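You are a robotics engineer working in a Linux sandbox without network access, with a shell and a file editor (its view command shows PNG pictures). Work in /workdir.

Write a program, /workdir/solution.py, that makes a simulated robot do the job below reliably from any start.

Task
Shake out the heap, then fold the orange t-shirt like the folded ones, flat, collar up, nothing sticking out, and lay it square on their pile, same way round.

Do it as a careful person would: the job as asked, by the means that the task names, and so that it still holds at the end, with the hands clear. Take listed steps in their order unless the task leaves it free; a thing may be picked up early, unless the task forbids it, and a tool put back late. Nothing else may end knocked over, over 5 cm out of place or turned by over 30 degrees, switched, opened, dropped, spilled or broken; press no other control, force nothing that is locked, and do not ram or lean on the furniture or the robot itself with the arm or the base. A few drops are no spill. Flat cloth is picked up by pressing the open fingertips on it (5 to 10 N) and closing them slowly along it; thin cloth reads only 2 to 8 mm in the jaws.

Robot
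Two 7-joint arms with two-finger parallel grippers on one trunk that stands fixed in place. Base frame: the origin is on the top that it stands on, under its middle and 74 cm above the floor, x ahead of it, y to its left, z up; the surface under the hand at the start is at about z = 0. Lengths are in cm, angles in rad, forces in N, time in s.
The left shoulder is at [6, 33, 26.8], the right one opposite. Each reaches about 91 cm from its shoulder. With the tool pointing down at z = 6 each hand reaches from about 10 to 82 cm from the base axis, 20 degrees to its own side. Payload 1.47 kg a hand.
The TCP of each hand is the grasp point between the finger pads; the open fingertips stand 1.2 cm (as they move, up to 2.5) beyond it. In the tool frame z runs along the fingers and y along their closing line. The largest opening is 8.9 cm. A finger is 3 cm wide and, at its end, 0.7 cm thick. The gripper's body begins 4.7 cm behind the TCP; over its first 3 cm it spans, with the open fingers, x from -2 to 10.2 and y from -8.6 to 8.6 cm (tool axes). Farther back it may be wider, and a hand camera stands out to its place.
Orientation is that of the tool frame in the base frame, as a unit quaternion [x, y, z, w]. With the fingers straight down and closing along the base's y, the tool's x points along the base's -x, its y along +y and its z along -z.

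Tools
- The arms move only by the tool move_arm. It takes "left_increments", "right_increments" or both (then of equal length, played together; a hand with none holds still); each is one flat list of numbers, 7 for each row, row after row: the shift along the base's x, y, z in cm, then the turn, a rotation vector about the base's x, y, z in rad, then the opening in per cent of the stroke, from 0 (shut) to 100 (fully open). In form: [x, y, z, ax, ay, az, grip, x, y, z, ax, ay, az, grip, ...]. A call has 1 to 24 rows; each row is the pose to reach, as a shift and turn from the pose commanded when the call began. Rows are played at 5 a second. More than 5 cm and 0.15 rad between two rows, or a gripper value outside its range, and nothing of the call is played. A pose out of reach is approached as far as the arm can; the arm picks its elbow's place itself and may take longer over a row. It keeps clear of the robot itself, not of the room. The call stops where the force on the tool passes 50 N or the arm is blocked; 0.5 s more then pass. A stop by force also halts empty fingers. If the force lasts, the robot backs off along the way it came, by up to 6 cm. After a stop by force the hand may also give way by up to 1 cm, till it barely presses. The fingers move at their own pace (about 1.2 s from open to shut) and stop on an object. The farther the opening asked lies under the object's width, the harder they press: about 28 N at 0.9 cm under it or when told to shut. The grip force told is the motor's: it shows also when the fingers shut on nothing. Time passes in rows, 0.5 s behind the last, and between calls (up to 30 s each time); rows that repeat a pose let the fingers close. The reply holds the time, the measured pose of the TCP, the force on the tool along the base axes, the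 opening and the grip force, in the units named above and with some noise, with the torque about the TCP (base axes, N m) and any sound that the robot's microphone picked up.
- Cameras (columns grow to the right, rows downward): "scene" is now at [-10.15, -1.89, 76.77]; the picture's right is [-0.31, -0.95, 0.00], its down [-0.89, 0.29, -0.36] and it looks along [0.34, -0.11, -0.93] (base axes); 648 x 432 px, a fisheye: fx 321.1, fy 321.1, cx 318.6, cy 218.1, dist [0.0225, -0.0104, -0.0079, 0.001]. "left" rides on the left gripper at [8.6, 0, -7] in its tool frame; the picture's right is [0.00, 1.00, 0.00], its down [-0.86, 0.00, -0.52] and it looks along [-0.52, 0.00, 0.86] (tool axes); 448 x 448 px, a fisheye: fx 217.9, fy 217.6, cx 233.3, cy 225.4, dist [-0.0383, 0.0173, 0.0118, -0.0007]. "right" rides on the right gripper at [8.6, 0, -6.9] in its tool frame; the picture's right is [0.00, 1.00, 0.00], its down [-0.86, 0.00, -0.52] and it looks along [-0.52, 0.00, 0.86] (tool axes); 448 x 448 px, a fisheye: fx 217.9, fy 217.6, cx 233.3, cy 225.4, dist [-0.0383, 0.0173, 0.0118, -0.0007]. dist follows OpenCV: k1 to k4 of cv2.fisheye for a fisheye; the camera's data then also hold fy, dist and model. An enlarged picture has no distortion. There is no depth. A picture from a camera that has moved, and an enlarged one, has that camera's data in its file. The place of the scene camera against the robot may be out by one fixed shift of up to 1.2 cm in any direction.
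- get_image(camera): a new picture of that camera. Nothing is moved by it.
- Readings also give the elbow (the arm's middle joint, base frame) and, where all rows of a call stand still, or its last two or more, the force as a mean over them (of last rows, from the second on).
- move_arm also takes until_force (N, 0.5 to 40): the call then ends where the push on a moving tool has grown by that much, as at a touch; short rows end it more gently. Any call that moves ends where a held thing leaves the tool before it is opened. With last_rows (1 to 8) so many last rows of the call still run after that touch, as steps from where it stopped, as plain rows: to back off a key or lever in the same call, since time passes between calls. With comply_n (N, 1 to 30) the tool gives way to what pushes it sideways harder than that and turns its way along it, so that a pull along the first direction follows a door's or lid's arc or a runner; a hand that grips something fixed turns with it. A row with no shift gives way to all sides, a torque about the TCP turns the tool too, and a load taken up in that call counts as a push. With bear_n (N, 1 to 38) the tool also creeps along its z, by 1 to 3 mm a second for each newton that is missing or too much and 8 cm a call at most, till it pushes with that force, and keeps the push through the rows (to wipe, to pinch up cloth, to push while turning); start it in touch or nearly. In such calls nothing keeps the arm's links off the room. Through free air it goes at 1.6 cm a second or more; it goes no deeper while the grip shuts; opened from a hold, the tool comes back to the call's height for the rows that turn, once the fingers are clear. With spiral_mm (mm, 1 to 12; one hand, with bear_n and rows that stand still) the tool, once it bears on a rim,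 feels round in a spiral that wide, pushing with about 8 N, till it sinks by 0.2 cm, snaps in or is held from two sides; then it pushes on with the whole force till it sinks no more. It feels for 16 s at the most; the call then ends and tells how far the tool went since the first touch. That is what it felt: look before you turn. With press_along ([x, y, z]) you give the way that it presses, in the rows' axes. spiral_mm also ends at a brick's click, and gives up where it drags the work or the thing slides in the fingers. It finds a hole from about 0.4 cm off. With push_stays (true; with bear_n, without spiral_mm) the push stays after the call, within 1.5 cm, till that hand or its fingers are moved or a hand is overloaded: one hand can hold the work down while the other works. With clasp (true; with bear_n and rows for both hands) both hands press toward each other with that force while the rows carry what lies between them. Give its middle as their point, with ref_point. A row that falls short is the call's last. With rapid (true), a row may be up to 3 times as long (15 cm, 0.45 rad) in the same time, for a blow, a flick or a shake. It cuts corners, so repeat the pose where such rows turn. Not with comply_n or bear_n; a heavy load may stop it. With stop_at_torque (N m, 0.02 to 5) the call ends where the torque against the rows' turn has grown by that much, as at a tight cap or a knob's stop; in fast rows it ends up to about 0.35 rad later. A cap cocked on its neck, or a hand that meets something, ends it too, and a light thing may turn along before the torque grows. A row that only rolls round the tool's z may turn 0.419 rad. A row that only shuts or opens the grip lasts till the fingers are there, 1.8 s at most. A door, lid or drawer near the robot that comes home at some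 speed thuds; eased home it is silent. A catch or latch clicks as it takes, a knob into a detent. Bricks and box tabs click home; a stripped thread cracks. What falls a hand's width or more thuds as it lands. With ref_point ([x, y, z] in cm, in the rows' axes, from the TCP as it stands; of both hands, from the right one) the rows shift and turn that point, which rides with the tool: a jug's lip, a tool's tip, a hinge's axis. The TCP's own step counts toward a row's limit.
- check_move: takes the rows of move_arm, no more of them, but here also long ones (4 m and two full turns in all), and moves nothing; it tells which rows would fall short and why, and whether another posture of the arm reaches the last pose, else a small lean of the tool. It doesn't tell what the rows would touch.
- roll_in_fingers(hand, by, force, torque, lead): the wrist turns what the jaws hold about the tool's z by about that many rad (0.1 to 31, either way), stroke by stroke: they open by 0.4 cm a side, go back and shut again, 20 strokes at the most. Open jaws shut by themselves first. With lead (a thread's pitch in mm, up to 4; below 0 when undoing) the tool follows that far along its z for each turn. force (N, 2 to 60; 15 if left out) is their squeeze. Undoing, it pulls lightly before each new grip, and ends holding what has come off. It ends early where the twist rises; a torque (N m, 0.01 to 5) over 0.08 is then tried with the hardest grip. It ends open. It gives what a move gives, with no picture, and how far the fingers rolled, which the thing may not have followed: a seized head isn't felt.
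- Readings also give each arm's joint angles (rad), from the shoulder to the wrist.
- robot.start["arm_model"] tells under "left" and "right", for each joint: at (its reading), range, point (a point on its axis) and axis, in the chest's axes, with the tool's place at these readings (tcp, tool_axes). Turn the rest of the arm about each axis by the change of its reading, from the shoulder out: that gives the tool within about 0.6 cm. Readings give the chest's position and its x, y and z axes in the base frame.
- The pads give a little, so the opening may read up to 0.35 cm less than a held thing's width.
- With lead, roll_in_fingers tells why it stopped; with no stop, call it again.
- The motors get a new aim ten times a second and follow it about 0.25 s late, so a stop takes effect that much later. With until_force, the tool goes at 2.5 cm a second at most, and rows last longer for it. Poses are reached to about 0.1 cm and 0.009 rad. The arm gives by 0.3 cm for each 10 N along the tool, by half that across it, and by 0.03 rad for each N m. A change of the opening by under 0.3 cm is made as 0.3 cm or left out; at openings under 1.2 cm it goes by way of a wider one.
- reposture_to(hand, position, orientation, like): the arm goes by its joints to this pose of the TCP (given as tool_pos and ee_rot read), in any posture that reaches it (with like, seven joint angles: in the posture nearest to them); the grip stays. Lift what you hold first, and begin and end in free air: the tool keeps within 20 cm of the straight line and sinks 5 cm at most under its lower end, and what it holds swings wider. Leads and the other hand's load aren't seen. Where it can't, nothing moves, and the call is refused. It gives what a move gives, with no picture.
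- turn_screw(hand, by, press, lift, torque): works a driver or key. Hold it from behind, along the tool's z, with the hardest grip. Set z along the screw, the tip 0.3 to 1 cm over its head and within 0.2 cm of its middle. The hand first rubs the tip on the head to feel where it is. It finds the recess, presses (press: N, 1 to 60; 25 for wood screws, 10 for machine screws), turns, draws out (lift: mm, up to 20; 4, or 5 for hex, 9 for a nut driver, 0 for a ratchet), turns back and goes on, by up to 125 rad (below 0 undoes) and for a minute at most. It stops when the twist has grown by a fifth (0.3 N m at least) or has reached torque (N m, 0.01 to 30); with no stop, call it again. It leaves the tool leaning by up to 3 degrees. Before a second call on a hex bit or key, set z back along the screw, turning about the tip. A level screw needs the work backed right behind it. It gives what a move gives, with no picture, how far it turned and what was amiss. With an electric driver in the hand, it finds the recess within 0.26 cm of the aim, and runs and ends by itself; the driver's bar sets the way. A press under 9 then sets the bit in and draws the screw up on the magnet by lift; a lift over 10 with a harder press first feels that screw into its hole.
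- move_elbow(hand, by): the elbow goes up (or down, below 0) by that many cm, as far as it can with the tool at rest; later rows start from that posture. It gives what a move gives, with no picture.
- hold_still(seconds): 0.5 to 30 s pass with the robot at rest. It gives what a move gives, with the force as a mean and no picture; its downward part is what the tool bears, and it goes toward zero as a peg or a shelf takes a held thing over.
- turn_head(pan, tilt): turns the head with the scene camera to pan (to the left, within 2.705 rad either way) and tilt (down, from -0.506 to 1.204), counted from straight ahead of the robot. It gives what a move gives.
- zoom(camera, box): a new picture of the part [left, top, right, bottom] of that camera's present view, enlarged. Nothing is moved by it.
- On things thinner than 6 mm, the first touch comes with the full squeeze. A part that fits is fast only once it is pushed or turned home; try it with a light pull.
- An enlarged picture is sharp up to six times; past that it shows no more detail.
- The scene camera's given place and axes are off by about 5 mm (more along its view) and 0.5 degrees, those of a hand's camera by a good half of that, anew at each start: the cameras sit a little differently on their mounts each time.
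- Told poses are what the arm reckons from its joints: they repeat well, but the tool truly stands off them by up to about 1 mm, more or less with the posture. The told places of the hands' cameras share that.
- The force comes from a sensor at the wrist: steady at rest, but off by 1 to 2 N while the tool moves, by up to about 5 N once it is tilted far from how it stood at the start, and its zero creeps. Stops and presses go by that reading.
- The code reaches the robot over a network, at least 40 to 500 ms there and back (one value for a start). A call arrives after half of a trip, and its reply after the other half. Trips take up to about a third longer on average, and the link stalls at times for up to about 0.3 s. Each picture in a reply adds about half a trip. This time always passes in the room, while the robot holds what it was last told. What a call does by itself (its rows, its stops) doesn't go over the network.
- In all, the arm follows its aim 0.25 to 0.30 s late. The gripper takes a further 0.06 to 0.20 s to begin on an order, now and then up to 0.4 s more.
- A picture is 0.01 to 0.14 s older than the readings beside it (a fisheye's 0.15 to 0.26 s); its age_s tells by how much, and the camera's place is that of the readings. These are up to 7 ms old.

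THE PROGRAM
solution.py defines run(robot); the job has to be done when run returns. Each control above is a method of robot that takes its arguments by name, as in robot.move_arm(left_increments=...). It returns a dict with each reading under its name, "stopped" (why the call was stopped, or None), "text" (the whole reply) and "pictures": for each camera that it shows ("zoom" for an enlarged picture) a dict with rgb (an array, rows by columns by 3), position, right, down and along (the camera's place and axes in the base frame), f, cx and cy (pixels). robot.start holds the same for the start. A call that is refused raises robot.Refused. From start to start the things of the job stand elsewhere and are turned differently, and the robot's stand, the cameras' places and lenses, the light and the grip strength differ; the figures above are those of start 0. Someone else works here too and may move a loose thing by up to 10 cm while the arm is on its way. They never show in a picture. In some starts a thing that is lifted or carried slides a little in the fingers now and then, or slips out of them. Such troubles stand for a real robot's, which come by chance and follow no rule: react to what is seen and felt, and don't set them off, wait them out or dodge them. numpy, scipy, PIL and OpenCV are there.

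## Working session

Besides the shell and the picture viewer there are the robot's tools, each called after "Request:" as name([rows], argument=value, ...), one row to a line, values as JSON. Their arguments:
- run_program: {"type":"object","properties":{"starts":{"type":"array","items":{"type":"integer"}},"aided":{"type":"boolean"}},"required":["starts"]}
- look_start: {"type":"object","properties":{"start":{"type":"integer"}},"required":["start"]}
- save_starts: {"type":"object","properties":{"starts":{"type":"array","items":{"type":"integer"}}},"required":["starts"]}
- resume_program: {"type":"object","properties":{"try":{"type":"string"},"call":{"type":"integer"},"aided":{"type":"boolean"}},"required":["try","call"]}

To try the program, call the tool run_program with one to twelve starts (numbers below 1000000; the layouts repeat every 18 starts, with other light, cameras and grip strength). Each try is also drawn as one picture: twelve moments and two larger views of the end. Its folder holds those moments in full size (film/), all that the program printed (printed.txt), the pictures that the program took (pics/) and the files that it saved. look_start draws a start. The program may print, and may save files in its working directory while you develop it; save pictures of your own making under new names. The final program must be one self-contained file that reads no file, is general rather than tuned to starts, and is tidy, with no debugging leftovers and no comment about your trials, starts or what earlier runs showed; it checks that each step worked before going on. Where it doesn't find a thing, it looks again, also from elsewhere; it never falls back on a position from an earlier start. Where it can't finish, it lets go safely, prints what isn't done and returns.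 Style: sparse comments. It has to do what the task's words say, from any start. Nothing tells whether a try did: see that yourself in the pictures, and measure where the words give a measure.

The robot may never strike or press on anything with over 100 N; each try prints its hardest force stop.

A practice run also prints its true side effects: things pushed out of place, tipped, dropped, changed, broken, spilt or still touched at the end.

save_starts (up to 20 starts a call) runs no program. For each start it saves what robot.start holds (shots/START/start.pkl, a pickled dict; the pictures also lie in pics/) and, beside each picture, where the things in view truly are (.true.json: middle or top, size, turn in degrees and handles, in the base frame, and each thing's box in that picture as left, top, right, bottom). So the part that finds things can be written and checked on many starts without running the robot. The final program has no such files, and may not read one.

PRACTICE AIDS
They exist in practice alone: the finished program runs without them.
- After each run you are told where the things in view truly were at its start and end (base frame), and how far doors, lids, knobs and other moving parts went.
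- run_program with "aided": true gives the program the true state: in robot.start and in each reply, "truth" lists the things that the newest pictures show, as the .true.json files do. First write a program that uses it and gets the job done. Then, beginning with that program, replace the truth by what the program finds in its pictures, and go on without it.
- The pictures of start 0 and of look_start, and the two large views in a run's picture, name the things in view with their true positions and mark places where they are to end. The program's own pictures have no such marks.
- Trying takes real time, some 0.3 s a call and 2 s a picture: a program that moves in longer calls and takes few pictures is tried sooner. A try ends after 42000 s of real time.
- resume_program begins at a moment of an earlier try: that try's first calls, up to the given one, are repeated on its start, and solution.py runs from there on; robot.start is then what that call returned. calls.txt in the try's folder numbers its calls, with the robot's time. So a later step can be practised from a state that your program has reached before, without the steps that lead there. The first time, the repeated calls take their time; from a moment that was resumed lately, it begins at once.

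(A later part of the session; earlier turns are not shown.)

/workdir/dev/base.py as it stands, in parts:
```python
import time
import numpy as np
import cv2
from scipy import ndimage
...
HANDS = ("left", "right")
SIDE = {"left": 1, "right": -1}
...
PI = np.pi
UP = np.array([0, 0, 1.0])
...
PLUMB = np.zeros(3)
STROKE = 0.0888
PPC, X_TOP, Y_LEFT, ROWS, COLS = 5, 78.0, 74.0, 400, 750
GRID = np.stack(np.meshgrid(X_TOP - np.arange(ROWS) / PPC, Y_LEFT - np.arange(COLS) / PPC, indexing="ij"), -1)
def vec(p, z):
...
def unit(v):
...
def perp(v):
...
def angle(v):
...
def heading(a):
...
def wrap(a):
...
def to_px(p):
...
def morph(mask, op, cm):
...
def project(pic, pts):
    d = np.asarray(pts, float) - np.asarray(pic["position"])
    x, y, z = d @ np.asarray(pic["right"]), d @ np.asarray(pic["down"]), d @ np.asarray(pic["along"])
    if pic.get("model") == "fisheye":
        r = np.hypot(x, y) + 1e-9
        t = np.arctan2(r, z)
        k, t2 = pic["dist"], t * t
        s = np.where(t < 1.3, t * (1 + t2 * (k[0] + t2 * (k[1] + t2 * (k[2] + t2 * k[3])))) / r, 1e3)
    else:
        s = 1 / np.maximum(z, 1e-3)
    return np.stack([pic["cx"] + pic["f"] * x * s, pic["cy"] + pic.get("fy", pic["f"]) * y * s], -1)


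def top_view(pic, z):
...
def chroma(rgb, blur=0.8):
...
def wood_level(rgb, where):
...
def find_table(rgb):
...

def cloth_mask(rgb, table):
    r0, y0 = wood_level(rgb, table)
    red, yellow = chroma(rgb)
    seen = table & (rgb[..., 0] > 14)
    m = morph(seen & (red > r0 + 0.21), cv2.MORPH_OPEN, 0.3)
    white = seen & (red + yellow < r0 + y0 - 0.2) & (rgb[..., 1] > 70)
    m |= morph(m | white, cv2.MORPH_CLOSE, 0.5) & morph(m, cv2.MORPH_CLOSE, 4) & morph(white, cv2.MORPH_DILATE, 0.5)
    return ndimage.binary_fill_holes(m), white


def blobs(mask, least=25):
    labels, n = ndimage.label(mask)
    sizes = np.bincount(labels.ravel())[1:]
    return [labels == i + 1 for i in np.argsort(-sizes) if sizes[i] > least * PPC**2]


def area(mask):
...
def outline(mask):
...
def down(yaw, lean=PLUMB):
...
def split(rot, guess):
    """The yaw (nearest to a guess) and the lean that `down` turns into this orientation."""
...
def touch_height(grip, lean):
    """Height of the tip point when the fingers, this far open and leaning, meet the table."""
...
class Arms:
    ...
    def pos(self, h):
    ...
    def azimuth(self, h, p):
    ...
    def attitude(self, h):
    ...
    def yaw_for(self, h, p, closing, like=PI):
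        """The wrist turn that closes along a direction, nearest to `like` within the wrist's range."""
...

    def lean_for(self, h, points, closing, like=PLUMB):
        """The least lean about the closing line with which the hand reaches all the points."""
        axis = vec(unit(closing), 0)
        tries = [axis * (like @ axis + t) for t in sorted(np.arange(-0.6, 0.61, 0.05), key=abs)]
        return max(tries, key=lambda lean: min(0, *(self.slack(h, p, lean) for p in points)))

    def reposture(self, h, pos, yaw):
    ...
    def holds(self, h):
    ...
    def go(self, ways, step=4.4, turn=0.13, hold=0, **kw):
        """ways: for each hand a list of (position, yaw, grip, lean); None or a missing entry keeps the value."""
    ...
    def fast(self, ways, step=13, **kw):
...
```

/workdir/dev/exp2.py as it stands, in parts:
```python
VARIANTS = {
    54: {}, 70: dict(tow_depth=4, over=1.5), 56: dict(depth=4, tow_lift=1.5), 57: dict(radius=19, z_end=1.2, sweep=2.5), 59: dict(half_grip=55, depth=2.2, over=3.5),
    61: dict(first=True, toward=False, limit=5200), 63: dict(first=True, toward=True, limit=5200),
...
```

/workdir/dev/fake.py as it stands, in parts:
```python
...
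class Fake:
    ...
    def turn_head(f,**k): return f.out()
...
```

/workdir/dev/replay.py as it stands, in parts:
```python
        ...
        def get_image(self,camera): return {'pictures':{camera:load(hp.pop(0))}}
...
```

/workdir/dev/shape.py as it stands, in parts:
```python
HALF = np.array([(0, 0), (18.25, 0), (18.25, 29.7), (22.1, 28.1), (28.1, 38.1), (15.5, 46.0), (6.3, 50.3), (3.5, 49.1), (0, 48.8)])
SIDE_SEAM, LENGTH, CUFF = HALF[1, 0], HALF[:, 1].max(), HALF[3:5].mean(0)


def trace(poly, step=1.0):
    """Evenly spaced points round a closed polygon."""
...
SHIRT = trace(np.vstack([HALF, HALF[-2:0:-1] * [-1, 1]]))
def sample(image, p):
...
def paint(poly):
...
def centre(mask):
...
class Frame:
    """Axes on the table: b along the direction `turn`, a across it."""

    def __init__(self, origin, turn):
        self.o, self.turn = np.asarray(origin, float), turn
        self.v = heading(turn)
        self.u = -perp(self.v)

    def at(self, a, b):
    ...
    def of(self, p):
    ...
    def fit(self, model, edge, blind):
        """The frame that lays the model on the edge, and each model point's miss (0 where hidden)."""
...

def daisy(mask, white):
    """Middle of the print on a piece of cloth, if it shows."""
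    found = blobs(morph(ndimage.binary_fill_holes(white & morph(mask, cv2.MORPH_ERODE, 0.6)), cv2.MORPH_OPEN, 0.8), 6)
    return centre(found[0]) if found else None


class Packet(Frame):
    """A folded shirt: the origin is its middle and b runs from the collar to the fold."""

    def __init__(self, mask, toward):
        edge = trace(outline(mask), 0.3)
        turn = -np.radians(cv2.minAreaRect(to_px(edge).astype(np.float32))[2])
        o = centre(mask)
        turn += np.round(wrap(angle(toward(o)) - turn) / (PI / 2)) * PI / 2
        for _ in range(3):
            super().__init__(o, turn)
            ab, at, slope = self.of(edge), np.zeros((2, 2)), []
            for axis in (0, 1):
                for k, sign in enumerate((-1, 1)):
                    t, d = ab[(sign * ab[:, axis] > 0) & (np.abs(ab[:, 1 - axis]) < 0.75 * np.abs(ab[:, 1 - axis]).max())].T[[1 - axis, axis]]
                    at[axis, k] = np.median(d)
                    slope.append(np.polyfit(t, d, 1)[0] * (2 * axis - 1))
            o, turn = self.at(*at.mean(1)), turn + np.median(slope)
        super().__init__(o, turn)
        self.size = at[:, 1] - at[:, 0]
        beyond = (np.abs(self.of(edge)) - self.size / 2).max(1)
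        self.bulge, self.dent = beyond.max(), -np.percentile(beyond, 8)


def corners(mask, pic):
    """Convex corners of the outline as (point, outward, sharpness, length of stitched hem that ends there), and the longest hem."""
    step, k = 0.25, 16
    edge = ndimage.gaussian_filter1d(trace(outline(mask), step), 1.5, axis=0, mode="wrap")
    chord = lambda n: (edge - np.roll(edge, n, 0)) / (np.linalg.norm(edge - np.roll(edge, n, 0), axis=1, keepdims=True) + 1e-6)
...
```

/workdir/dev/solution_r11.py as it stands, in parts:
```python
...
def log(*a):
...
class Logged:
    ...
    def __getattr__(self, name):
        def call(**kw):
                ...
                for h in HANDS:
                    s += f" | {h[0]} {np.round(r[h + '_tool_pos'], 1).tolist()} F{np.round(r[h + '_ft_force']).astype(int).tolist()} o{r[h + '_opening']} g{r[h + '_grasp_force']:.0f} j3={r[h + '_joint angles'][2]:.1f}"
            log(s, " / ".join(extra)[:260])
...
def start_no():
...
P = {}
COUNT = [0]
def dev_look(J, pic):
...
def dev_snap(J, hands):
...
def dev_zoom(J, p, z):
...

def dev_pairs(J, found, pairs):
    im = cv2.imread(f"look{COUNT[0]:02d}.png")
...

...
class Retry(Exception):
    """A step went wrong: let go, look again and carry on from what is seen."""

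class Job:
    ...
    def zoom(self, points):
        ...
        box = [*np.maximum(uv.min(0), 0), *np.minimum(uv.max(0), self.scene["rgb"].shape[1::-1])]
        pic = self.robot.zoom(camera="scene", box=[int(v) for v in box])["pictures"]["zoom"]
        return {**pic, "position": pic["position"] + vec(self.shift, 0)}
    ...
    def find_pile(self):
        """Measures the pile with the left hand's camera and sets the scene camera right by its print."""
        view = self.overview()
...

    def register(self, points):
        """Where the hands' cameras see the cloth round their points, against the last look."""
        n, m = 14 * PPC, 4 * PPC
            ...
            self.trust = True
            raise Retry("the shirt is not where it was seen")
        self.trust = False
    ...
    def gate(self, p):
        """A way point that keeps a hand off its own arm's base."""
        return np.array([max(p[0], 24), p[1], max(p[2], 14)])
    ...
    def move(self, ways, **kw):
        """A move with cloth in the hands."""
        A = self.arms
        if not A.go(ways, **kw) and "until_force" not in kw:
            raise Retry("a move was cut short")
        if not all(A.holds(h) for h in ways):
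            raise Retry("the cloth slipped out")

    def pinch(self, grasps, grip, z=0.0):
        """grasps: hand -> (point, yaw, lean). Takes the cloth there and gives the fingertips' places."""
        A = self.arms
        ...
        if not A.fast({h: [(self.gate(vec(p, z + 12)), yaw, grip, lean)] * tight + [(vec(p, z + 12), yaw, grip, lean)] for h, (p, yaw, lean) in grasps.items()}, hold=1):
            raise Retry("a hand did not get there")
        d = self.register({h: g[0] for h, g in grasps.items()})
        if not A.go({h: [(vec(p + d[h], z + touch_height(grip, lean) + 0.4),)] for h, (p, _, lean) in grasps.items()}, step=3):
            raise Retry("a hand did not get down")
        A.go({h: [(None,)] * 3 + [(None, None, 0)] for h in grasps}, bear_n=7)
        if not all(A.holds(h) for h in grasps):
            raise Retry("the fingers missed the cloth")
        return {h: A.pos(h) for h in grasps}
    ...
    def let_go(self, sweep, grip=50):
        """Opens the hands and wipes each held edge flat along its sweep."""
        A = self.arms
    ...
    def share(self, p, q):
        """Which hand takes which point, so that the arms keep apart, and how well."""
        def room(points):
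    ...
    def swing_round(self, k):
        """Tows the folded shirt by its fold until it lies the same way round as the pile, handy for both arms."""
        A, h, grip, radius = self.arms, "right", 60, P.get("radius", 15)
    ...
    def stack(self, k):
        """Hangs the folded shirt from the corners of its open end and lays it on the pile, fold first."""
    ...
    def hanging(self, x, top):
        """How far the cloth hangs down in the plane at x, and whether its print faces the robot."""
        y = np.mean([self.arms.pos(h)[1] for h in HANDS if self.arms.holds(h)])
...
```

View /workdir/pics/m.png

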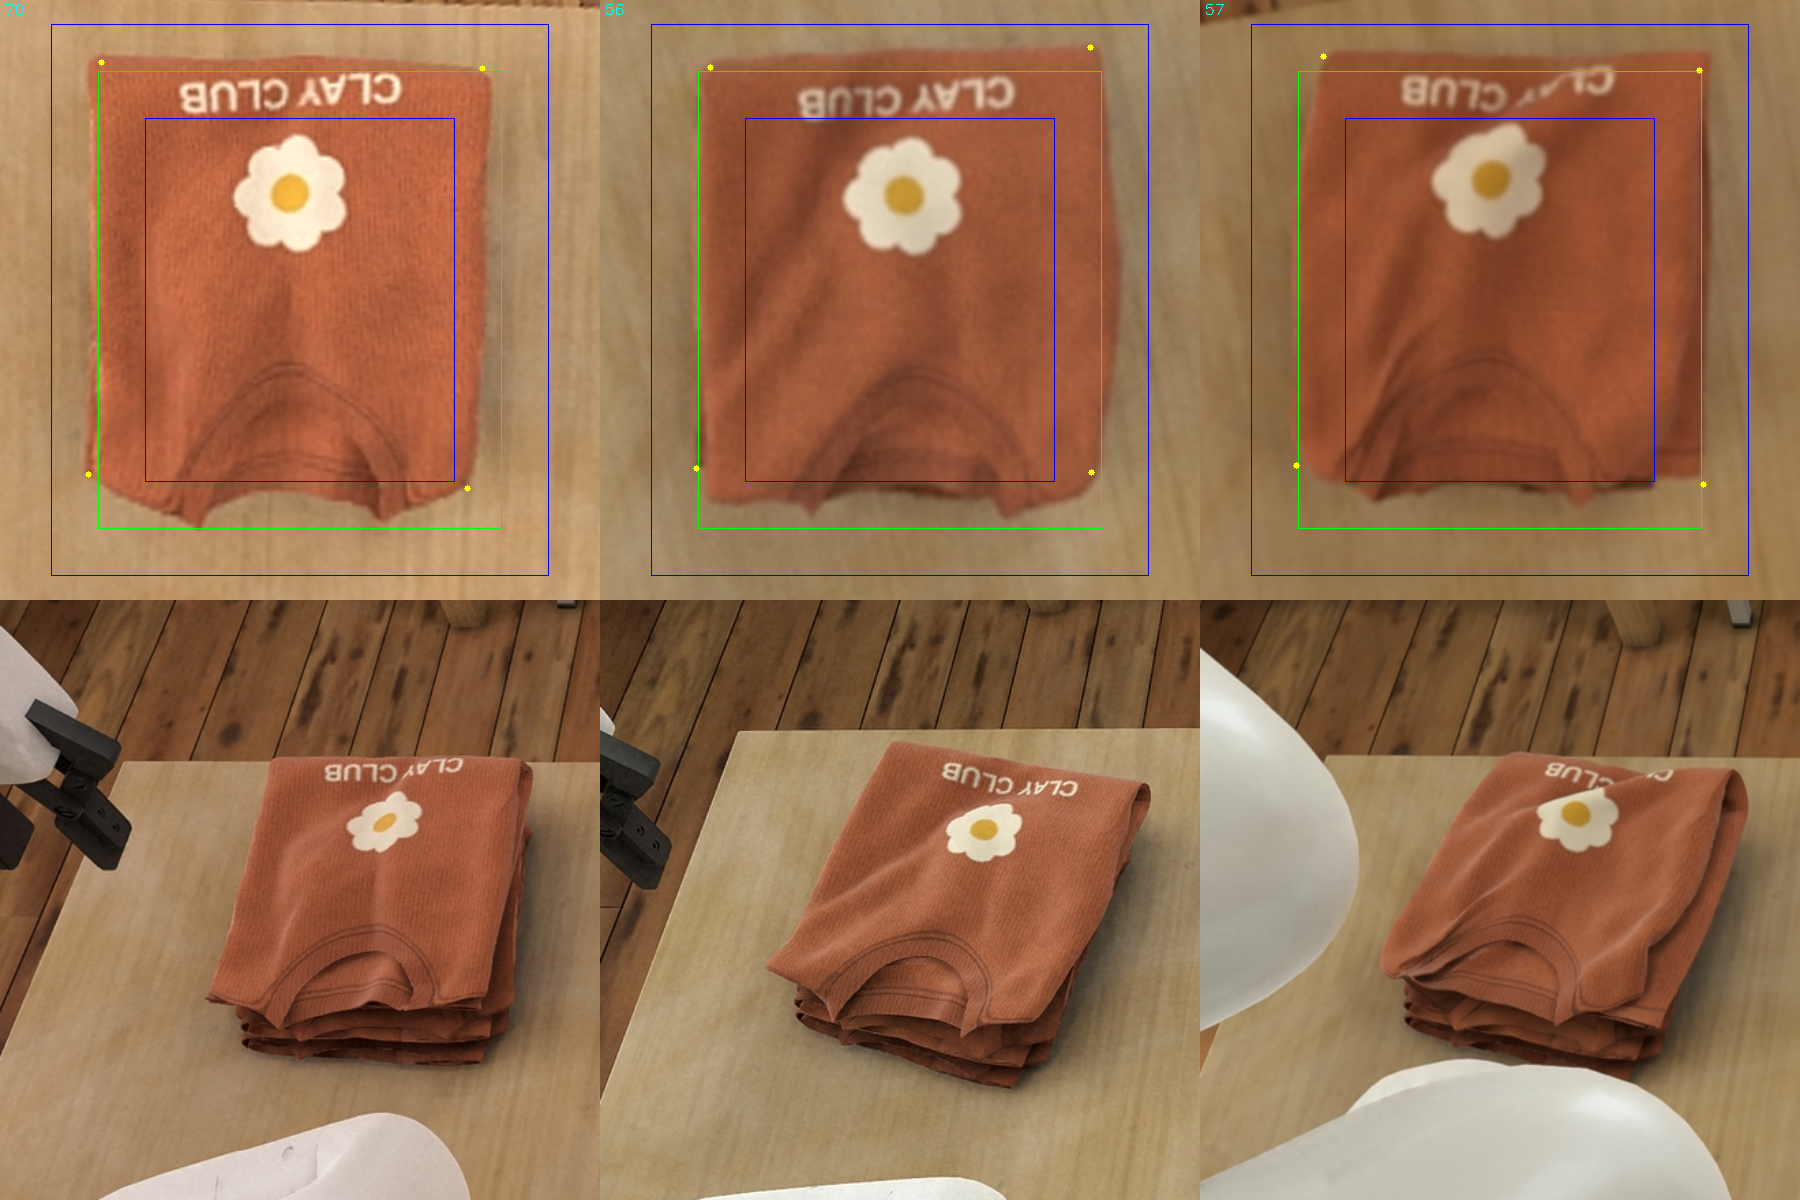

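```bash
cd /workdir/dev; cp base.py base_r11.py; cp shape.py shape_r11.py; cp work.py work_r11.py
python - <<'E'
import re
s=open('base.py').read()
a=s.index('def cloth_mask'); b=s.index('def blobs')
s=s[:a]+s[b:]
s=s.replace('''    def lean_for(self, h, points, closing, like=PLUMB):
        """The least lean about the closing line with which the hand reaches all the points."""
        axis = vec(unit(closing), 0)
        tries = [axis * (like @ axis + t) for t in sorted(np.arange(-0.6, 0.61, 0.05), key=abs)]
''','''    def lean_for(self, h, points, axis, like=PLUMB):
        """The lean, changed as little as may be about an axis, with which the hand reaches all the points."""
        tries = [like + vec(unit(axis) * t, 0) for t in sorted(np.arange(-0.9, 0.91, 0.05), key=abs)]
''')
open('base.py','w').write(s)
s=open('shape.py').read()
a=s.index('def daisy'); b=s.index('class Packet')
s=s[:a]+'''class View:
    """A picture laid out on the plane at height z, and what in it is cloth or robot."""

    def __init__(self, pic, z, inset, margin=0.5):
        rgb, eye = top_view(pic, z), np.asarray(pic["position"])
        ground = eye[:2] + (GRID - eye[:2]) * eye[2] / (eye[2] - z)
        self.seen = morph(rgb.max(2) > 8, cv2.MORPH_ERODE, 0.4) & (sample(inset, ground) > margin)
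        r0, y0 = wood_level(rgb, self.seen)
        self.red, yellow = chroma(rgb)
        orange = morph(self.seen & (rgb[..., 0] > 14) & (self.red > r0 + 0.21), cv2.MORPH_OPEN, 0.3)
        bright = self.seen & (rgb[..., 1] > 0.7 * np.median(rgb[self.seen & ~orange, 1]))
        white = self.seen & (rgb[..., 1] > 70) & (self.red + yellow < r0 + y0 - 0.2)
        self.robot = morph(morph(white & ~ndimage.binary_fill_holes(orange), cv2.MORPH_OPEN, 2), cv2.MORPH_DILATE, 1)
        ink = bright & (white | (self.red - yellow > r0 - y0 + 0.15)) & morph(orange, cv2.MORPH_DILATE, 2.5) & ~self.robot
        self.cloth = ndimage.binary_fill_holes(orange | morph(orange | ink, cv2.MORPH_OPEN, 0.6))

    def daisy(self, mask):
        """Middle of the print on a piece of cloth, if it shows."""
        pale = (self.red < np.median(self.red[mask]) - 0.27) & morph(mask, cv2.MORPH_ERODE, 0.6)
        found = blobs(morph(ndimage.binary_fill_holes(pale), cv2.MORPH_OPEN, 1), 6)
        return centre(found[0]) if found else None

    def piece(self, p):
        """The piece of cloth nearest to a point, and its print."""
        found = blobs(self.cloth, 100)
        if not found:
            return None, None
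        mask = min(found, key=lambda m: np.linalg.norm(centre(m) - p))
        return mask, self.daisy(mask)


'''+s[b:]
s=s.replace('def __init__(self, mask, toward):','def __init__(self, mask, spot):').replace('angle(toward(o))','angle(spot - o)')
s=s.replace('''        self.bulge, self.dent = beyond.max(), -np.percentile(beyond, 8)
''','''        self.bulge, self.dent, self.spot = beyond.max(), -np.percentile(beyond, 8), self.of(spot)
''')
a=s.index('def corners')
s=s[:a]+'''class Rim:
    """The outline of a crumpled shirt: its convex corners, and where a stitched hem runs along it."""
    STEP = 0.25

    def __init__(self, mask, pic):
        self.edge = edge = ndimage.gaussian_filter1d(trace(outline(mask), self.STEP), 1.5, axis=0, mode="wrap")
        chord = lambda n: (edge - np.roll(edge, n, 0)) / (np.linalg.norm(edge - np.roll(edge, n, 0), axis=1, keepdims=True) + 1e-6)
        inward = (chord(4) - chord(-4))[:, ::-1] * [-0.5, 0.5]
        inward *= 1 if sample(mask, edge + inward).mean() > 0.5 else -1
        across = edge[:, None] + inward[:, None] * np.arange(0.6, 2.35, 0.1)[:, None]
        uv = project(pic, np.dstack([across, np.full(across.shape[:2], 0.4)])).astype(np.float32)
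        shade = cv2.remap(np.log(pic["rgb"][..., 0].astype(np.float32) + 5), uv[..., 0], uv[..., 1], cv2.INTER_LINEAR)
        shade = ndimage.gaussian_filter1d(shade, 2, axis=0, mode="wrap")
        line = (np.minimum(shade[:, :-8], shade[:, 8:]) - shade[:, 4:-4]).max(1)
        self.stitched = ndimage.median_filter(line, 15, mode="wrap") > 0.04
        self.out = chord(16) + chord(-16)
        self.sharp = sharp = np.linalg.norm(self.out, axis=1) * ((self.out * inward).sum(1) < 0)
        self.corners = np.flatnonzero((sharp == ndimage.maximum_filter1d(sharp, 33, mode="wrap")) & (sharp >= min(0.65, 0.8 * sharp.max())))

    def run(self, i, n):
        """The longest stitched stretch within n steps from point i."""
        labels, _ = ndimage.label(self.stitched[(i + np.sign(n) * np.arange(abs(n))) % len(self.edge)])
        return np.bincount(labels)[1:].max(initial=0) * self.STEP

    def on_hem(self, i):
        """Whether a stitched edge longer than a cuff ends at this corner."""
        return max(self.run(i, 70), self.run(i, -70)) > 14

    def hem(self, i, j):
        """How much of the straight edge between two corners is bottom hem."""
        half = len(self.edge) // 2
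        n, d = (j - i + half) % len(self.edge) - half, np.linalg.norm(self.edge[i] - self.edge[j])
        run = self.run(i, n)
        return run / d if 24 < d < 39.5 and abs(n) * self.STEP < 1.25 * d and run > 14 else 0
'''
open('shape.py','w').write(s)
E
cat > work.py <<'E'


class Retry(Exception):
    """A step went wrong: let go, look again and carry on from what is seen."""


class Job:
    def __init__(self, robot):
        self.robot, self.arms = robot, Arms(robot)
        self.shift, self.pile, self.pans = np.zeros(2), None, [0, 0.25, -0.25, 0.5, 0]
        self.frame, self.folded, self.laid = None, (), None
        self.held, self.hem_holds, self.shakes, self.trust = [], 0, 0, False

    # Seeing

    def zoom(self, points):
        uv = project(self.scene, np.c_[points - self.shift, np.zeros(len(points))])
        box = [*np.maximum(uv.min(0), 0), *np.minimum(uv.max(0), self.scene["rgb"].shape[1::-1])]
        pic = self.robot.zoom(camera="scene", box=[int(v) for v in box])["pictures"]["zoom"]
        return {**pic, "position": pic["position"] + vec(self.shift, 0)}

    def overview(self):
        return self.zoom(np.array([(5, 35), (5, -45), (self.far + 2, self.left - 8), (self.far + 2, self.right), (30, self.right), (25, self.left - 8)]))

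    def hand_picture(self, h):
        """A hand camera's picture with the fingers blacked out."""
        pic = self.robot.get_image(camera=h)["pictures"][h]
        v, u = np.mgrid[:pic["rgb"].shape[0], :pic["rgb"].shape[1]]
        du, dv = (u - pic["cx"]) / pic["f"], (v - pic["cy"]) / pic["f"]
        clear = (dv < 0.05 + np.clip(np.abs(du) - 0.45, 0, 0.25)) & (np.hypot(du, dv) < 0.98)
        return {**pic, "rgb": pic["rgb"] * clear[..., None]}

    def from_above(self, points):
        pics = []
        for p in points:
            self.arms.fast({"left": [(vec(p - [5, 0], 29), PI, None, PLUMB)]}, hold=2)
            pics.append(self.hand_picture("left"))
        self.park(["left"], 0)
        return pics

    def set_table(self):
        self.inset, self.far, self.left, self.right = find_table(top_view({**self.scene, "position": self.scene["position"] + vec(self.shift, 0)}, 0))

    def survey(self):
        """Turns the head to a view not tried yet and finds the table and the pile in it."""
        while self.pans:
            self.robot.turn_head(pan=self.pans.pop(0), tilt=1.1)
            self.scene = self.robot.get_image(camera="scene")["pictures"]["scene"]
            self.set_table()
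            if self.find_pile():
                return True
        return False

    def find_pile(self):
        """Measures the pile with the left hand's camera and sets the scene camera right by its print."""
        scene = self.overview()
        view = View(scene, 3, self.inset)
        boxy = lambda m: area(m) / np.prod(cv2.minAreaRect(outline(m).astype(np.float32))[1])
        fits = boxy if self.pile is None else lambda m: -np.linalg.norm(centre(m) - self.pile.o)
        found = [m for m in blobs(view.cloth, 300) if area(m) < 750 and boxy(m) > 0.8 and view.daisy(m) is not None]
        if not found:
            return False
        p = centre(max(found, key=fits))
        pics = self.from_above([p - [0, 6], p + [0, 6]])
        piece = lambda pic, z: View(pic, z, self.inset).piece(p)
        spots = [piece(pic, z)[1] for z in (2, 6) for pic in pics]
        if any(spot is None for spot in spots):
            return False
        low, high = (spots[0] - spots[1])[1], (spots[2] - spots[3])[1]
        share = low / (low - high)
        self.height, spot = 2 + 4 * share, spots[0] + (spots[2] - spots[0]) * share
        self.pile = Packet(np.logical_and(*(piece(pic, self.height - 1)[0] for pic in pics)), spot)
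        self.half = self.pile.size[0] / 2 + P.get("wider", 0.2)
        error = spot - piece(scene, self.height)[1]
        self.shift = self.shift + error
        self.set_table()
        self.pile_mask = piece({**scene, "position": scene["position"] + vec(error, 0)}, 0.4)[0]
        log("pile", self.pile.o, np.degrees(self.pile.turn) + 90, self.pile.size, self.height, "shift", self.shift, "table", self.far, self.left, self.right)  #dev
        return True

    def look(self):
        """Finds the shirt on the table; measures the pile anew if that has been moved."""
        self.view = view = View(pic := self.overview(), 0.4, self.inset)
        bare = self.pile_mask & view.seen & ~view.cloth & ~morph(view.robot, cv2.MORPH_DILATE, 2)
        if area(morph(bare, cv2.MORPH_OPEN, 0.4)) > 10 and self.find_pile():
            self.view = view = View(pic := self.overview(), 0.4, self.inset)
        by_pile = morph(self.pile_mask, cv2.MORPH_DILATE, 1.5)
        self.blind = morph(~view.seen | by_pile, cv2.MORPH_DILATE, 0.8) | view.robot
        found = blobs(morph(view.cloth & ~by_pile, cv2.MORPH_OPEN, 0.6), 130)
        self.mask = found[0] if found else None
        dev_look(self, pic)  #dev

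    def register(self, points):
        """Where the hands' cameras see the cloth round their points, against the last look."""
        n, m, cloth = 14 * PPC, 4 * PPC, self.view.cloth
        edge = cv2.GaussianBlur(morph(cloth, cv2.MORPH_GRADIENT, 1).astype(np.float32), (0, 0), PPC) + 0.1
        shifts = (m - np.stack(np.mgrid[:2 * m + 1, :2 * m + 1], -1)) / PPC
        scores = {}
        for h, p in points.items():
            near = View(self.hand_picture(h), 0.4, self.inset, 1.0)
            w = np.exp(-((GRID - p) ** 2).sum(-1) / 72) * edge * ~self.blind
            c, r = np.round(to_px(p)).astype(int) + n + m
            cut = lambda a, k: np.pad(a.astype(np.float32), n + m)[r - k:r + k + 1, c - k:c + k + 1]
            agree = cv2.matchTemplate(cut((2.0 * near.cloth - 1) * near.seen, n + m), cut((2.0 * cloth - 1) * w, n), cv2.TM_CCORR)
            scores[h] = agree / (cv2.matchTemplate(cut(near.seen, n + m), cut(w, n), cv2.TM_CCORR) + 1e-3)
        best = lambda score, about, pull: shifts.reshape(-1, 2)[np.argmax(score - pull * ((shifts - about) ** 2).sum(-1))]
        both = np.mean(list(scores.values()), 0)
        common = best(both, 0, 0.012)
        log("register", common, round(float(both.max()), 2), {h: (best(s, common, 0.04), round(float(s.max()), 2)) for h, s in scores.items()})  #dev
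        self.trust = not self.trust and (both.max() < 0.65 or np.linalg.norm(common) > 2.6)
        if self.trust:
            raise Retry("the shirt is not where it was seen")
        return {h: best(score, common, 0.04) for h, score in scores.items()}

    # Hands

    def park_pose(self, h):
        return np.array([29, 46 * SIDE[h], 28.0]), PI * SIDE[h]

    def gate(self, p):
        """A way point that keeps a hand off its own arm's base."""
        return np.array([max(p[0], 24), p[1], max(p[2], 14)])

    def park(self, hands=HANDS, lift=10):
        A = self.arms
        ways, tight = {}, any(A.pos(h)[0] < 18 for h in hands)
        for h in hands:
            p, (yaw, lean) = A.pos(h), A.attitude(h)
            p = p + Rot.from_rotvec(lean).apply(UP * lift * (p[2] < 25))
            ways[h] = [(p,)] * 2 * (lift > 0) + [(self.gate(p),)] * tight + [(*self.park_pose(h), 50, PLUMB)]
        A.fast(ways)
        for h in hands:
            if abs(A.r[h + "_joint angles"][2]) > 0.7 or np.linalg.norm(A.pos(h) - self.park_pose(h)[0]) > 2:
                A.reposture(h, *self.park_pose(h))

    def move(self, ways, **kw):
        """A move with cloth in the hands."""
        A = self.arms
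        if not A.go(ways, **kw) and "until_force" not in kw:
            raise Retry("a move was cut short")
        if not all(A.holds(h) for h in ways):
            raise Retry("the cloth slipped out")

    def pinch(self, grasps, grip, z=0.0):
        """grasps: hand -> (point, yaw, lean). Takes the cloth there and gives the fingertips' places."""
        A = self.arms
        tight = any(p[0] < 18 for p, _, _ in grasps.values())
        above = {h: [(q, yaw, grip, lean) for q in [self.gate(vec(p, z + 12))] * tight + [vec(p, z + 12)]] for h, (p, yaw, lean) in grasps.items()}
        if not A.fast(above, hold=1):
            raise Retry("a hand did not get there")
        d = dict.fromkeys(grasps, 0) if z else self.register({h: g[0] for h, g in grasps.items()})
        if not A.go({h: [(vec(p + d[h], z + touch_height(grip, lean) + 0.4),)] for h, (p, _, lean) in grasps.items()}, step=3):
            raise Retry("a hand did not get down")
        if P.get("two"):  #dev
            A.go({h: [(None,)] * (3 + int(2 * z)) for h in grasps}, bear_n=6)  #dev
            A.go({h: [(A.pos(h) - UP * P["two"], None, 0)] for h in grasps})  #dev
        else:  #dev
            A.go({h: [(None,)] * (3 + int(2 * z)) + [(None, None, 0)] for h in grasps}, bear_n=7)
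        if not all(A.holds(h) for h in grasps):
            raise Retry("the fingers missed the cloth")
        return {h: A.pos(h) for h in grasps}

    def grasp(self, h, p, closing, like=PI, also=()):
        A = self.arms
        return p, A.yaw_for(h, p, closing, like), A.lean_for(h, [vec(q, z) for q in (p, *also) for z in (0, 12)], closing)

    def let_go(self, sweep, grip=50):
        """Opens the hands and wipes each held edge flat along its sweep."""
        A = self.arms
        A.go({h: [(None, None, grip), (A.pos(h) + vec(d, 0),), (A.pos(h) + vec(d, 3),)] for h, d in sweep.items()}, step=2.1)
        if P.get("snap"):  #dev
            dev_snap(self, list(sweep))  #dev
        self.park(list(sweep))

    def share(self, p, q):
        """Which hand takes which point, so that the arms keep apart, and how well."""
        def room(points):
            l, r = (np.linspace(self.arms.chain[h].point[0, :2], points[h], 12) for h in HANDS)
            stretch = max(np.linalg.norm(line[-1] - line[0]) for line in (l, r))
            return np.linalg.norm(l[:, None] - r, axis=-1).min() - 3 * max(stretch - 74, 0)
        points = max(({"left": p, "right": q}, {"left": q, "right": p}), key=room)
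        return points, room(points)

    def on_table(self, p, way, margin=1.2):
        """The first point from p along a way that lies this far inside the table's edge."""
        return next((q for q in p + np.outer(np.arange(0, 12, 0.25), way) if sample(self.inset, q) > margin), p)

    # Folding

    def turn_over(self, at, reach, way, z, apex, sweep, pull=0.0):
        """Carries a held edge along an arc over a fold line that lies `reach` away."""
        ways = {h: [] for h in at}
        if pull > 0:
            at = {h: p - vec(way * pull, 0) for h, p in at.items()}
            ways = {h: [(p + UP,)] for h, p in at.items()}
        for t in np.linspace(0, 1, 7)[1:]:
            s = 0.3 * (1 - np.cos(PI * t)) + 0.4 * t
            for h, p in at.items():
                ways[h].append((p + vec(way * 2 * reach[h] * s, z * t + apex * reach[h] * np.sin(PI * t)),))
        self.move(ways, step=3 + max(reach.values()) / 20, hold=1)
        self.let_go({h: way * sweep for h in at})

    def cuff(self, f, s):
        """How far out a sleeve reaches."""
        a = np.arange(15, CUFF[0] + 0.1, 0.1)
        return a[sample(self.mask | self.blind, f.at(s * a, CUFF[1]))].max(initial=15)

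    def fold_side(self, f, s):
        grip, depth, way = 55, 3.0, -s * f.u
        gap = grip * STROKE
        at_hem = self.on_table(f.at(s * (SIDE_SEAM - depth + gap / 2), 4 + f.hem), f.v, 2.2)
        at_cuff = f.at(s * (max(self.cuff(f, s), 17) - depth + gap / 2), CUFF[1])
        points, _ = self.share(at_cuff, at_hem)
        reach = {h: s * f.of(p)[0] - gap / 2 - self.half for h, p in points.items()}
        pull = 0 if self.folded or f.v[0] > 0 else np.clip(f.at(0, 42)[1] * np.sign(way[1]) - 1, 0, 6)
        at = self.pinch({h: self.grasp(h, p, way, also=[p - way * pull, p + way * 2 * reach[h]]) for h, p in points.items()}, grip)
        self.frame, self.folded = Frame(f.o - way * (gap / 2 + pull), f.turn), (*self.folded, s)
        self.turn_over(at, reach, way, 0.8, 0.7, 4.5, pull)

    def fold_half(self, f):
        grip, both = 65, np.array([-8, 8])
        gap = grip * STROKE
        free = lambda p: sample(self.inset, p) > 1.2 and p[0] + 1.3 * max(abs(p[1]) - 3, 0) > 10.7
        b = next((b for b in np.arange(LENGTH - 5.1, 38, -0.5) if all(map(free, f.at(both, b + gap / 2)))), 38)
        points, _ = self.share(*f.at(both, b + gap / 2))
        at = self.pinch({h: self.grasp(h, p, f.v, 1.6 * PI) for h, p in points.items()}, grip)
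        self.frame = Frame(f.at(0, gap / 2), f.turn)
        self.turn_over(at, dict.fromkeys(at, b - 24.5 - f.hem / 4), -f.v, 1.6, 0.8, LENGTH - b + P.get("half_sweep", 0.5))

    def tow(self, k):
        """Tows the folded shirt by its fold until it lies the same way round as the pile, handy for both arms."""
        h, grip, radius = "right", 60, P.get("radius", 17)
        turn = wrap(self.pile.turn - k.turn - 0.7) + 0.7
        p = k.at(0, k.size[1] / 2 - P.get("tow_depth", 4) + grip * STROKE / 2)
        start = p - k.v * radius
        goal = np.array([min(self.far - 7, 52) - radius, -7])
        first = start + k.v * np.clip((goal - start) @ k.v, 2, 30)
        goal = goal if abs(turn) > 1 else first + np.clip(goal - first, -4, 4)
        path = [(first + (goal - first) * t + heading(k.turn + turn * t) * radius, turn * t) for t in np.linspace(0, 1, 2 + int(abs(turn) / 0.125))]
        _, yaw, _ = grasp = self.grasp(h, p, k.v, PI + turn / 2)
        at = self.pinch({h: grasp}, grip)[h]
        self.move({h: [(at + vec(q - p, P.get("tow_lift", 1.0)), yaw + t) for q, t in path]}, step=3.5, turn=0.14, hold=1)
        self.let_go({h: heading(k.turn + turn) * 4})

    def carry(self, k, z0, goal, z1):
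        """Hangs the folded shirt from the corners of its open end and lays it down elsewhere, fold first."""
        A, grip, depth = self.arms, 60, P.get("depth", 3.5)
        across, drop = k.size[0] / 2 - 2.4, k.size[1] - 1 - depth
        points = {h: k.at(-SIDE[h] * across, depth - k.size[1] / 2 - grip * STROKE / 2) for h in HANDS}
        like = {"left": 1.6 * PI, "right": 0.7 * PI}
        grasps = {h: (p, A.yaw_for(h, p, k.v, like[h]), vec(k.v * 0.3 * (h == "right"), 0)) for h, p in points.items()}
        at = self.pinch(grasps, grip, z0)
        across = np.linalg.norm((at["left"] - at["right"])[:2]) / 2

        def pose(h, f, b, z, tilt):
            _, yaw, lean = grasps[h]
            turn = wrap(f.turn - k.turn)
            yaw, lean = split(Rot.from_rotvec(vec(f.u * tilt, 0)) * Rot.from_rotvec(UP * turn) * down(yaw, lean), yaw + turn)
            return vec(f.at(-SIDE[h] * across, b), z + 0.45 * (h == "right")), yaw, None, lean

        b0, high = k.of((at["left"] + at["right"])[:2] / 2)[1], self.height + drop + 4
        steps = [(b0 + 3, z0 + 8, 0), (b0 + 14, z0 + drop, 0.4), (b0 + 17, high + 1, 0.6)]
        self.move({h: [pose(h, k, *step) for step in steps] for h in HANDS}, step=4.2)
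        end = depth - LENGTH / 4 + P.get("end", 0)
        start = end + drop + P.get("over", 1.5)
        self.move({h: [pose(h, goal, start, high - 1, 1.0)] for h in HANDS}, step=3.5, hold=2)
        steps = [(start - 4, z1 + drop - 2, 0.9), (end + 6, z1 + 7, 0.45), (end + 2, z1 + 3, 0.3), (end, z1 + 1.8, 0.25)]
        self.move({h: [pose(h, goal, *step) for step in steps] for h in HANDS}, step=3, hold=1)
        self.let_go({h: -goal.v * (depth + 0.5) for h in HANDS})

    # Shaking out

    def hanging(self, x, top):
        """How far the cloth hangs down in the plane at x, and whether its print faces the robot."""
        y = np.mean([self.arms.pos(h)[1] for h in HANDS if self.arms.holds(h)])
        pic = self.zoom(np.array([(x - 5, y + 25), (x - 5, y - 25), (x + 45, y)]))
        found = blobs(View(pic, 0, self.inset).cloth & ~morph(self.pile_mask, cv2.MORPH_DILATE, 2), 8)
        cx, _, cz = pic["position"]
        nearest = GRID[found[0]][:, 0].min() if found else self.far
        drop = top - cz * (1 - (x - cx) / (nearest - cx))
        ys, zs = np.meshgrid(np.arange(-9, 9, 0.2) + y, top - np.arange(22, 40, 0.2))
        uv = project(pic, np.dstack([np.full_like(ys, x), ys, zs])).astype(np.float32)
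        red = chroma(cv2.remap(pic["rgb"], uv[..., 0], uv[..., 1], cv2.INTER_LINEAR))[0]
        pale = (red < np.median(red) - 0.3).mean()
        log("hanging", round(drop, 1), "pale", round(pale, 3))  #dev
        return float(np.clip(drop, 18, top - 3)), pale > 0.025

    def shake_one(self, p, out, z=0.0):
        """Hangs the shirt from one hand, shakes it and draws it out along the table."""
        A = self.arms
        h = "right" if 18 < np.linalg.norm(p - A.chain["right"].point[0, :2]) < 68 else "left"
        at = self.pinch({h: self.grasp(h, p, out)}, 60, z)[h]
        x, top = min(38, self.far - 20), 62
        y, way = (min(self.pile.o[1] - 26, 10), -1) if h == "right" else (-26, 1)
        az = A.azimuth(h, (x, y))
        lean = vec(-perp(heading(az)) * 0.9, 0)
        self.move({h: [(at + UP * (14 + 3 * z),), ((x, y, top), az + SIDE[h] * PI, None, lean)]}, step=9, turn=0.3, rapid=True)
        self.move({h: [((x, y, top + dz),) for dz in SHAKE]}, step=13, rapid=True, hold=1)
        drop, _ = self.hanging(x, top)
        run = min(drop + 8, 52 if h == "right" else self.pile.o[1] - 16 - y)
        steps = [(0, drop + 2, 0.7), (8, drop - 3, 0.6), (run, 2, 0)]
        self.move({h: [((x, y + way * s, z), None, None, lean * k) for s, z, k in steps]}, step=7, turn=0.3, rapid=True)
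        self.held = [A.pos(h)[:2]]
        self.let_go({h: np.array([0, way * 3])})

    def landing(self, toward, end):
        """Where the hands end when they lay the shirt out; b points from them along the cloth."""
        edge = self.pile.at(-self.pile.size[0] / 2 * np.sign(self.pile.u[1]), np.array([-0.5, 0.5]) * self.pile.size[1])
        if toward:
            room = edge[:, 1].max() - 2
            return Frame((end, -2), next((t for t in np.arange(0, -0.4, -0.02) if Frame((end, -2), t).at(-28, 38)[1] < room), -0.4))
        return Frame((end, min(-3, edge[:, 1].min() - (24 if edge[:, 0].min() > 34 else 30))), PI)

    def shake_two(self, ends, hem):
        """Stretches the shirt between two of its corners, shakes it and lays it out; by the hem, face down."""
        A, x, top = self.arms, 34, 55
        points, _ = self.share(*(p for p, _ in ends))
        out = {h: next(o for q, o in ends if q is p) for h, p in points.items()}
        turn = wrap(PI / 2 - angle(points["left"] - points["right"]))
        grasps = {h: self.grasp(h, p, out[h], PI - (0.9 + SIDE[h] * (A.azimuth(h, p) + turn)) / 2) for h, p in points.items()}
        at = self.pinch(grasps, 55)
        span = np.linalg.norm(at["left"] - at["right"]) / 2 - 1
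        f = self.landing(False, x)

        def pose(h, f, b, z, tilt):
            away = 1 if f.v[0] < 0 else -1
            p = vec(f.at(away * SIDE[h] * span, b), z)
            lean = A.lean_for(h, [p, p + UP * 2], f.u if z > 10 else f.v, vec(f.u * tilt, 0))
            return p, grasps[h][1] + turn + angle(-away * f.v), None, lean

        self.move({h: [(at[h] + UP * 10,), pose(h, f, 0, top, -0.4)] for h in HANDS}, step=9, turn=0.3, rapid=True)
        self.move({h: [(A.pos(h) + [0, SIDE[h] * (31 - span), 0],)] for h in HANDS}, step=1.3, until_force=2.5)
        span = (A.pos("left") - A.pos("right"))[1] / 2 - 0.3
        self.move({h: [(pose(h, f, 0, top, -0.4)[0] + UP * dz,) for dz in SHAKE] for h in HANDS}, step=13, turn=0.3, rapid=True, hold=2)
        drop, faces = self.hanging(x, top)
        log("span", round(2 * span, 1), "hem", hem)  #dev
        if hem and drop > LENGTH - 7 and span > 14.5:
            toward, drop = P.get("toward", faces), LENGTH - 2.8
            f = self.landing(toward, max(self.far - 50, 11) if toward else np.clip(self.far - 4, 56.5, 60))
            start, tilt = drop + 1, 0.2 * (not toward)
            # Trailing the shoulders the other way first makes the sleeves curl upward, not under.
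            steps = [(start - 26, drop + 3, 0), (start - 4, drop - 21, 0), (start, drop + 4, 0.4)] * P.get("dip", 1)
        else:
            f = self.landing(False, min(self.far - 8, 22 + drop))
            start, tilt, steps = f.o[0] - 11, 0.2, []
        steps += [(start, drop + 4, 0.4), (start - 5, drop - 2.5, 0.4), (4, 4.5, tilt), (0, P.get("lay_z", 1.2), tilt)]
        self.move({h: [pose(h, f, *step) for step in steps] for h in HANDS}, step=5.5, turn=0.3, rapid=True, hold=1)
        self.held = [A.pos(h)[:2] for h in HANDS]
        jaws = {h: heading(A.yaw[h] + PI / 2) for h in HANDS}
        self.let_go({h: P.get("lay_sweep", 3.5) * d * np.sign(d @ ((0, 0.7 * SIDE[h]) - f.v)) for h, d in jaws.items()})

    def shake_out(self):
        """Takes the shirt by its hem if that shows, else by the corners that promise to open it most."""
        edge = outline(self.mask)
        rim = Rim(self.mask, self.zoom(np.array([edge.min(0) - 2, edge.max(0) + 2, edge[edge[:, 0].argmin()]])))
        at, mid = rim.edge, centre(self.mask)
        off_pile = ~sample(morph(self.pile_mask, cv2.MORPH_DILATE, 3), at)
        free = off_pile & (at[:, 0] + 1.3 * np.maximum(np.abs(at[:, 1]) - 3, 0) > 10) & (at[:, 0] > 5)
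        corners = [i for i in rim.corners if free[i]] or list(rim.corners)
        fresh = lambda i: all(np.linalg.norm(at[i] - q) > 12 for q in self.held)
        inside = lambda p, out, depth: (self.on_table(p - unit(out) * depth, -unit(out)), unit(out))
        pairs = []
        for i, j in combinations(corners, 2):
            d, along = np.linalg.norm(at[i] - at[j]), unit(at[j] - at[i])
            if d < 24 or self.share(at[i], at[j])[1] < 17:
                continue
            hem = rim.hem(i, j)
            hem *= self.hem_holds < (2 if hem > 0.7 else 1)
            score = min(d, 45) + sum(24 * fresh(c) + 10 * rim.sharp[c] + 12 * rim.on_hem(c) for c in (i, j)) + 200 * hem
            side = perp(along) * np.sign(perp(along) @ (at[i] - mid))
            ends = [inside(at[c] + along * 2 * s, side, 0.4) if hem else inside(at[c], rim.out[c], 1.2) for c, s in ((i, 1), (j, -1))]
            pairs.append((score, hem > 0, ends))
        dev_pairs(self, rim, corners, pairs)  #dev
        self.frame, self.folded = None, ()
        if pairs and area(self.mask) > (450 if self.held else 700):
            _, hem, ends = max(pairs, key=lambda pair: pair[0])
            self.shake_two(ends, hem)
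            self.hem_holds = (self.hem_holds + 1) * hem
        else:
            i = max(corners, key=lambda c: np.linalg.norm(at[c] - mid) + 3 * rim.sharp[c] + 10 * fresh(c) + 0.3 * max(rim.run(c, 60), rim.run(c, -60)) - 0.3 * at[c, 0])
            self.shake_one(*inside(at[i], rim.out[i], 1.6))
            self.hem_holds = 0
        self.shakes += 1

    # What to do next

    def match(self, folded):
        """The shirt's frame if it lies flat and face down with these sides folded in."""
        edge, fits = outline(self.mask), []
        for hem in (0, 1.5, 3):
            model = np.c_[np.clip(SHIRT[:, 0], -self.half if -1 in folded else -99, self.half if 1 in folded else 99), np.maximum(SHIRT[:, 1], hem)]
            mid = Frame((10, 0), 0).of(centre(paint(Frame((10, 0), 0).at(*model.T))))
            turns = [self.frame.turn] if folded else np.arange(8) * PI / 4
            for start in [Frame(centre(self.mask) - Frame((0, 0), t).at(*mid), t) for t in turns] + [self.frame] * bool(folded):
                f, miss = start.fit(model, edge, self.blind)
                f.hem = hem
                fits.append((np.minimum(miss, 3).mean() + 0.04 * hem, f, miss, model))
        _, f, miss, model = min(fits, key=lambda fit: fit[0])
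        shape = paint(f.at(*model.T))
        off = (miss[(np.abs(model[:, 0]) < SIDE_SEAM - 3) | (model[:, 1] < 25)] > 1.5).mean()
        over = area(self.mask & ~morph(shape, cv2.MORPH_DILATE, 1.5))
        sleeve = min([self.cuff(f, s) for s in (-1, 1) if s not in folded], default=CUFF[0])
        ease = 1 if folded else np.clip((self.shakes - 3) / 5, 0, 1)
        log("match", folded, f.o.round(1), round(f.turn, 2), "hem", f.hem, "off", round(off, 2), "over", over, "sleeve", round(sleeve, 1), "ease", ease)  #dev
        if off < 0.12 + 0.1 * ease and over < 40 and sleeve > 20 - 4 * ease and self.view.daisy(self.mask) is None:
            return f

    def neat(self, k):
        log("packet", k.o.round(1), round(k.turn, 2), k.size.round(1), "bulge", round(k.bulge, 1), "dent", round(k.dent, 1), "spot", k.spot.round(1))  #dev
        return np.abs(k.size - (2 * self.half, LENGTH / 2 - 1)).max() < 3 and max(k.bulge, k.dent, abs(k.spot[0])) < 2.8

    def check_pile(self):
        """Whether the shirt lies square on the pile; takes it off again if not."""
        k, self.laid = self.laid, None
        mask, spot = View(self.from_above([self.pile.o])[0], self.height + 2, self.inset).piece(self.pile.o)
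        if spot is not None:
            top = Packet(mask, spot)
            log("on pile", self.pile.of(top.o).round(1), round(wrap(top.turn - self.pile.turn), 2))  #dev
            if self.neat(top) and np.abs(self.pile.of(top.o)).max() < 2.2 and abs(wrap(top.turn - self.pile.turn)) < 0.2 and not P.pop("undo", 0):
                return True
            if np.linalg.norm(self.pile.of(spot) - (0, DAISY)) < 5:
                k.lay(spot - self.pile.v * DAISY, self.pile.turn)
                self.carry(k, self.height + 1.5, Frame((42, -5), self.pile.turn), 0)
        return False

    def step(self):
        """Does the next step for the shirt as it lies now. Tells whether the job is done."""
        if self.laid:
            return self.check_pile()
        self.look()
        if self.mask is None:
            return self.search()
        spot = self.view.daisy(self.mask)
        if len(self.folded) == 2 and spot is not None and self.neat(k := Packet(self.mask, spot)):
            near = k.at(0, -k.size[1] / 2)
            if abs(wrap(self.pile.turn - k.turn)) > 0.45 or not (22 < near[0] < 46 and -16 < near[1] < 8):
                return self.tow(k)
            self.carry(k, 0, self.pile, self.height)
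            self.laid = k
            return False
        for folded in dict.fromkeys((self.folded, self.folded[:-1])):
            if not P.get("hang") and (f := self.match(folded)):
                self.frame, self.folded, self.held, self.hem_holds = f, folded, [], 0
                if len(folded) == 2:
                    return self.fold_half(f)
                return self.fold_side(f, -folded[0] if folded else 1 if f.u[1] * (f.at(0, 42)[1] - 0.5) < 0 else -1)
        self.shake_out()

    def search(self):
        """No shirt shows on the table: lifts it off the pile if it has dropped there, else looks from elsewhere."""
        mask, spot = View(self.from_above([self.pile.o])[0], self.height, self.inset).piece(self.pile.o)
        if mask is not None and (spot is None or area(mask) > 1.15 * self.pile.size.prod() or np.linalg.norm(self.pile.of(spot) - self.pile.spot) > 1.5):
            self.frame, self.folded = None, ()
            return self.shake_one(centre(mask) if spot is None else spot, self.pile.v, self.height + 1.5)
        if not self.survey():
            raise LookupError("the shirt is nowhere to be seen")

    def recover(self):
        """Lays down on the table whatever the hands still hold, and clears the view."""
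        A = self.arms
        high = [h for h in HANDS if A.holds(h) and A.pos(h)[2] > 4.5]
        if high:
            mid = np.mean([A.pos(h) for h in high], 0)
            over = np.array([np.clip(mid[0], 30, self.far - 18), np.clip(mid[1], -25, self.pile.o[1] - 38), max(mid[2], 28)]) - mid
            A.go({h: [(A.pos(h) + over * UP,), (A.pos(h) + over,)] for h in high})
            A.go({h: [(vec(A.pos(h) + [8, 0, 0], 4), None, None, PLUMB)] for h in high})
        A.go({h: [(None, None, 50)] for h in HANDS})
        self.park()
E
python - <<'E'
s=open('shape.py').read()
s=s.replace('''    def __init__(self, origin, turn):
        self.o, self.turn''','''    def __init__(self, origin, turn):
        self.lay(origin, turn)

    def lay(self, origin, turn):
        self.o, self.turn''').replace('super().__init__(o, turn)','self.lay(o, turn)')
s=s.replace("SIDE_SEAM, LENGTH, CUFF = HALF[1, 0], HALF[:, 1].max(), HALF[3:5].mean(0)","SIDE_SEAM, LENGTH, CUFF = HALF[1, 0], HALF[:, 1].max(), HALF[3:5].mean(0)\nDAISY = 4.4\nSHAKE = (6, -5, -5, 6) * 2 + (0,)")
open('shape.py','w').write(s)
s=open('base.py').read()
s=s.replace("import time\n","import time\nfrom itertools import combinations\n")
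open('base.py','w').write(s)
s=open('log.py').read()
print(s[:10])
E
cat > exp3.py <<'E'


VARIANTS = {}


def run(robot):
    P.update(VARIANTS.get(start_no(), {}))
    log("P", P)
    J = Job(Logged(robot))
    t0 = time.time()
    try:
        for h in HANDS:
            J.arms.reposture(h, *J.park_pose(h))
        J.survey()
        for n in range(P.get("steps", 30)):
            if time.time() - t0 > P.get("limit", 8000):
                J.look()
                log("TIME")
                break
            if P.get("hang"):
                J.hem_holds = 0
                P["toward"] = P["hang"][n % len(P["hang"])]
            try:
                if J.step():
                    log("DONE", n, round(time.time() - t0))
                    dev_zoom(J, J.pile.o, 4)
                    log("end", J.robot.truth)
                    if not P.pop("again", 0):
                        return
                    J.frame, J.folded = None, ()
                    J.shake_one(J.pile.at(0, DAISY), J.pile.v, J.height + 1.5)
            except Retry as e:
                log("RETRY", e)
                J.recover()
        log("left", J.robot.truth)
    except Exception:
        import traceback
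        log(traceback.format_exc())
E
python - <<'E'
s=open('log.py').read()
a=s.index('def dev_pairs')
s=s[:a]+'''def dev_pairs(J, rim, corners, pairs):
    im = cv2.imread(f"look{COUNT[0]:02d}.png")
    px = lambda p: (to_px(p) - [60, 20]).astype(int)
    for p in rim.edge[rim.stitched][::3]:
        cv2.circle(im, px(p), 1, (0, 255, 255), -1)
    for i in corners:
        cv2.line(im, px(rim.edge[i]), px(rim.edge[i] + unit(rim.out[i]) * 3), (255, 0, 0), 2)
    if pairs:
        best = max(pairs, key=lambda k: k[0])
        for p, _ in best[2]:
            cv2.circle(im, px(p), 6, (0, 255, 0) if best[1] else (255, 255, 255), 2)
    cv2.imwrite(f"look{COUNT[0]:02d}.png", im)
'''
open('log.py','w').write(s)
E
tail -c 600 log.py | head -3; grep -n "^P = \|^COUNT\|def dev_" log.py exp2.py
```

```text
import o
 int(u) + 90, int(v) + 90])


log.py:48:P = {}
log.py:49:COUNT = [0]
log.py:52:def dev_look(J, pic):
log.py:58:def dev_snap(J, hands):
log.py:63:def dev_zoom(J, p, z):
log.py:68:def dev_pairs(J, rim, corners, pairs):
```

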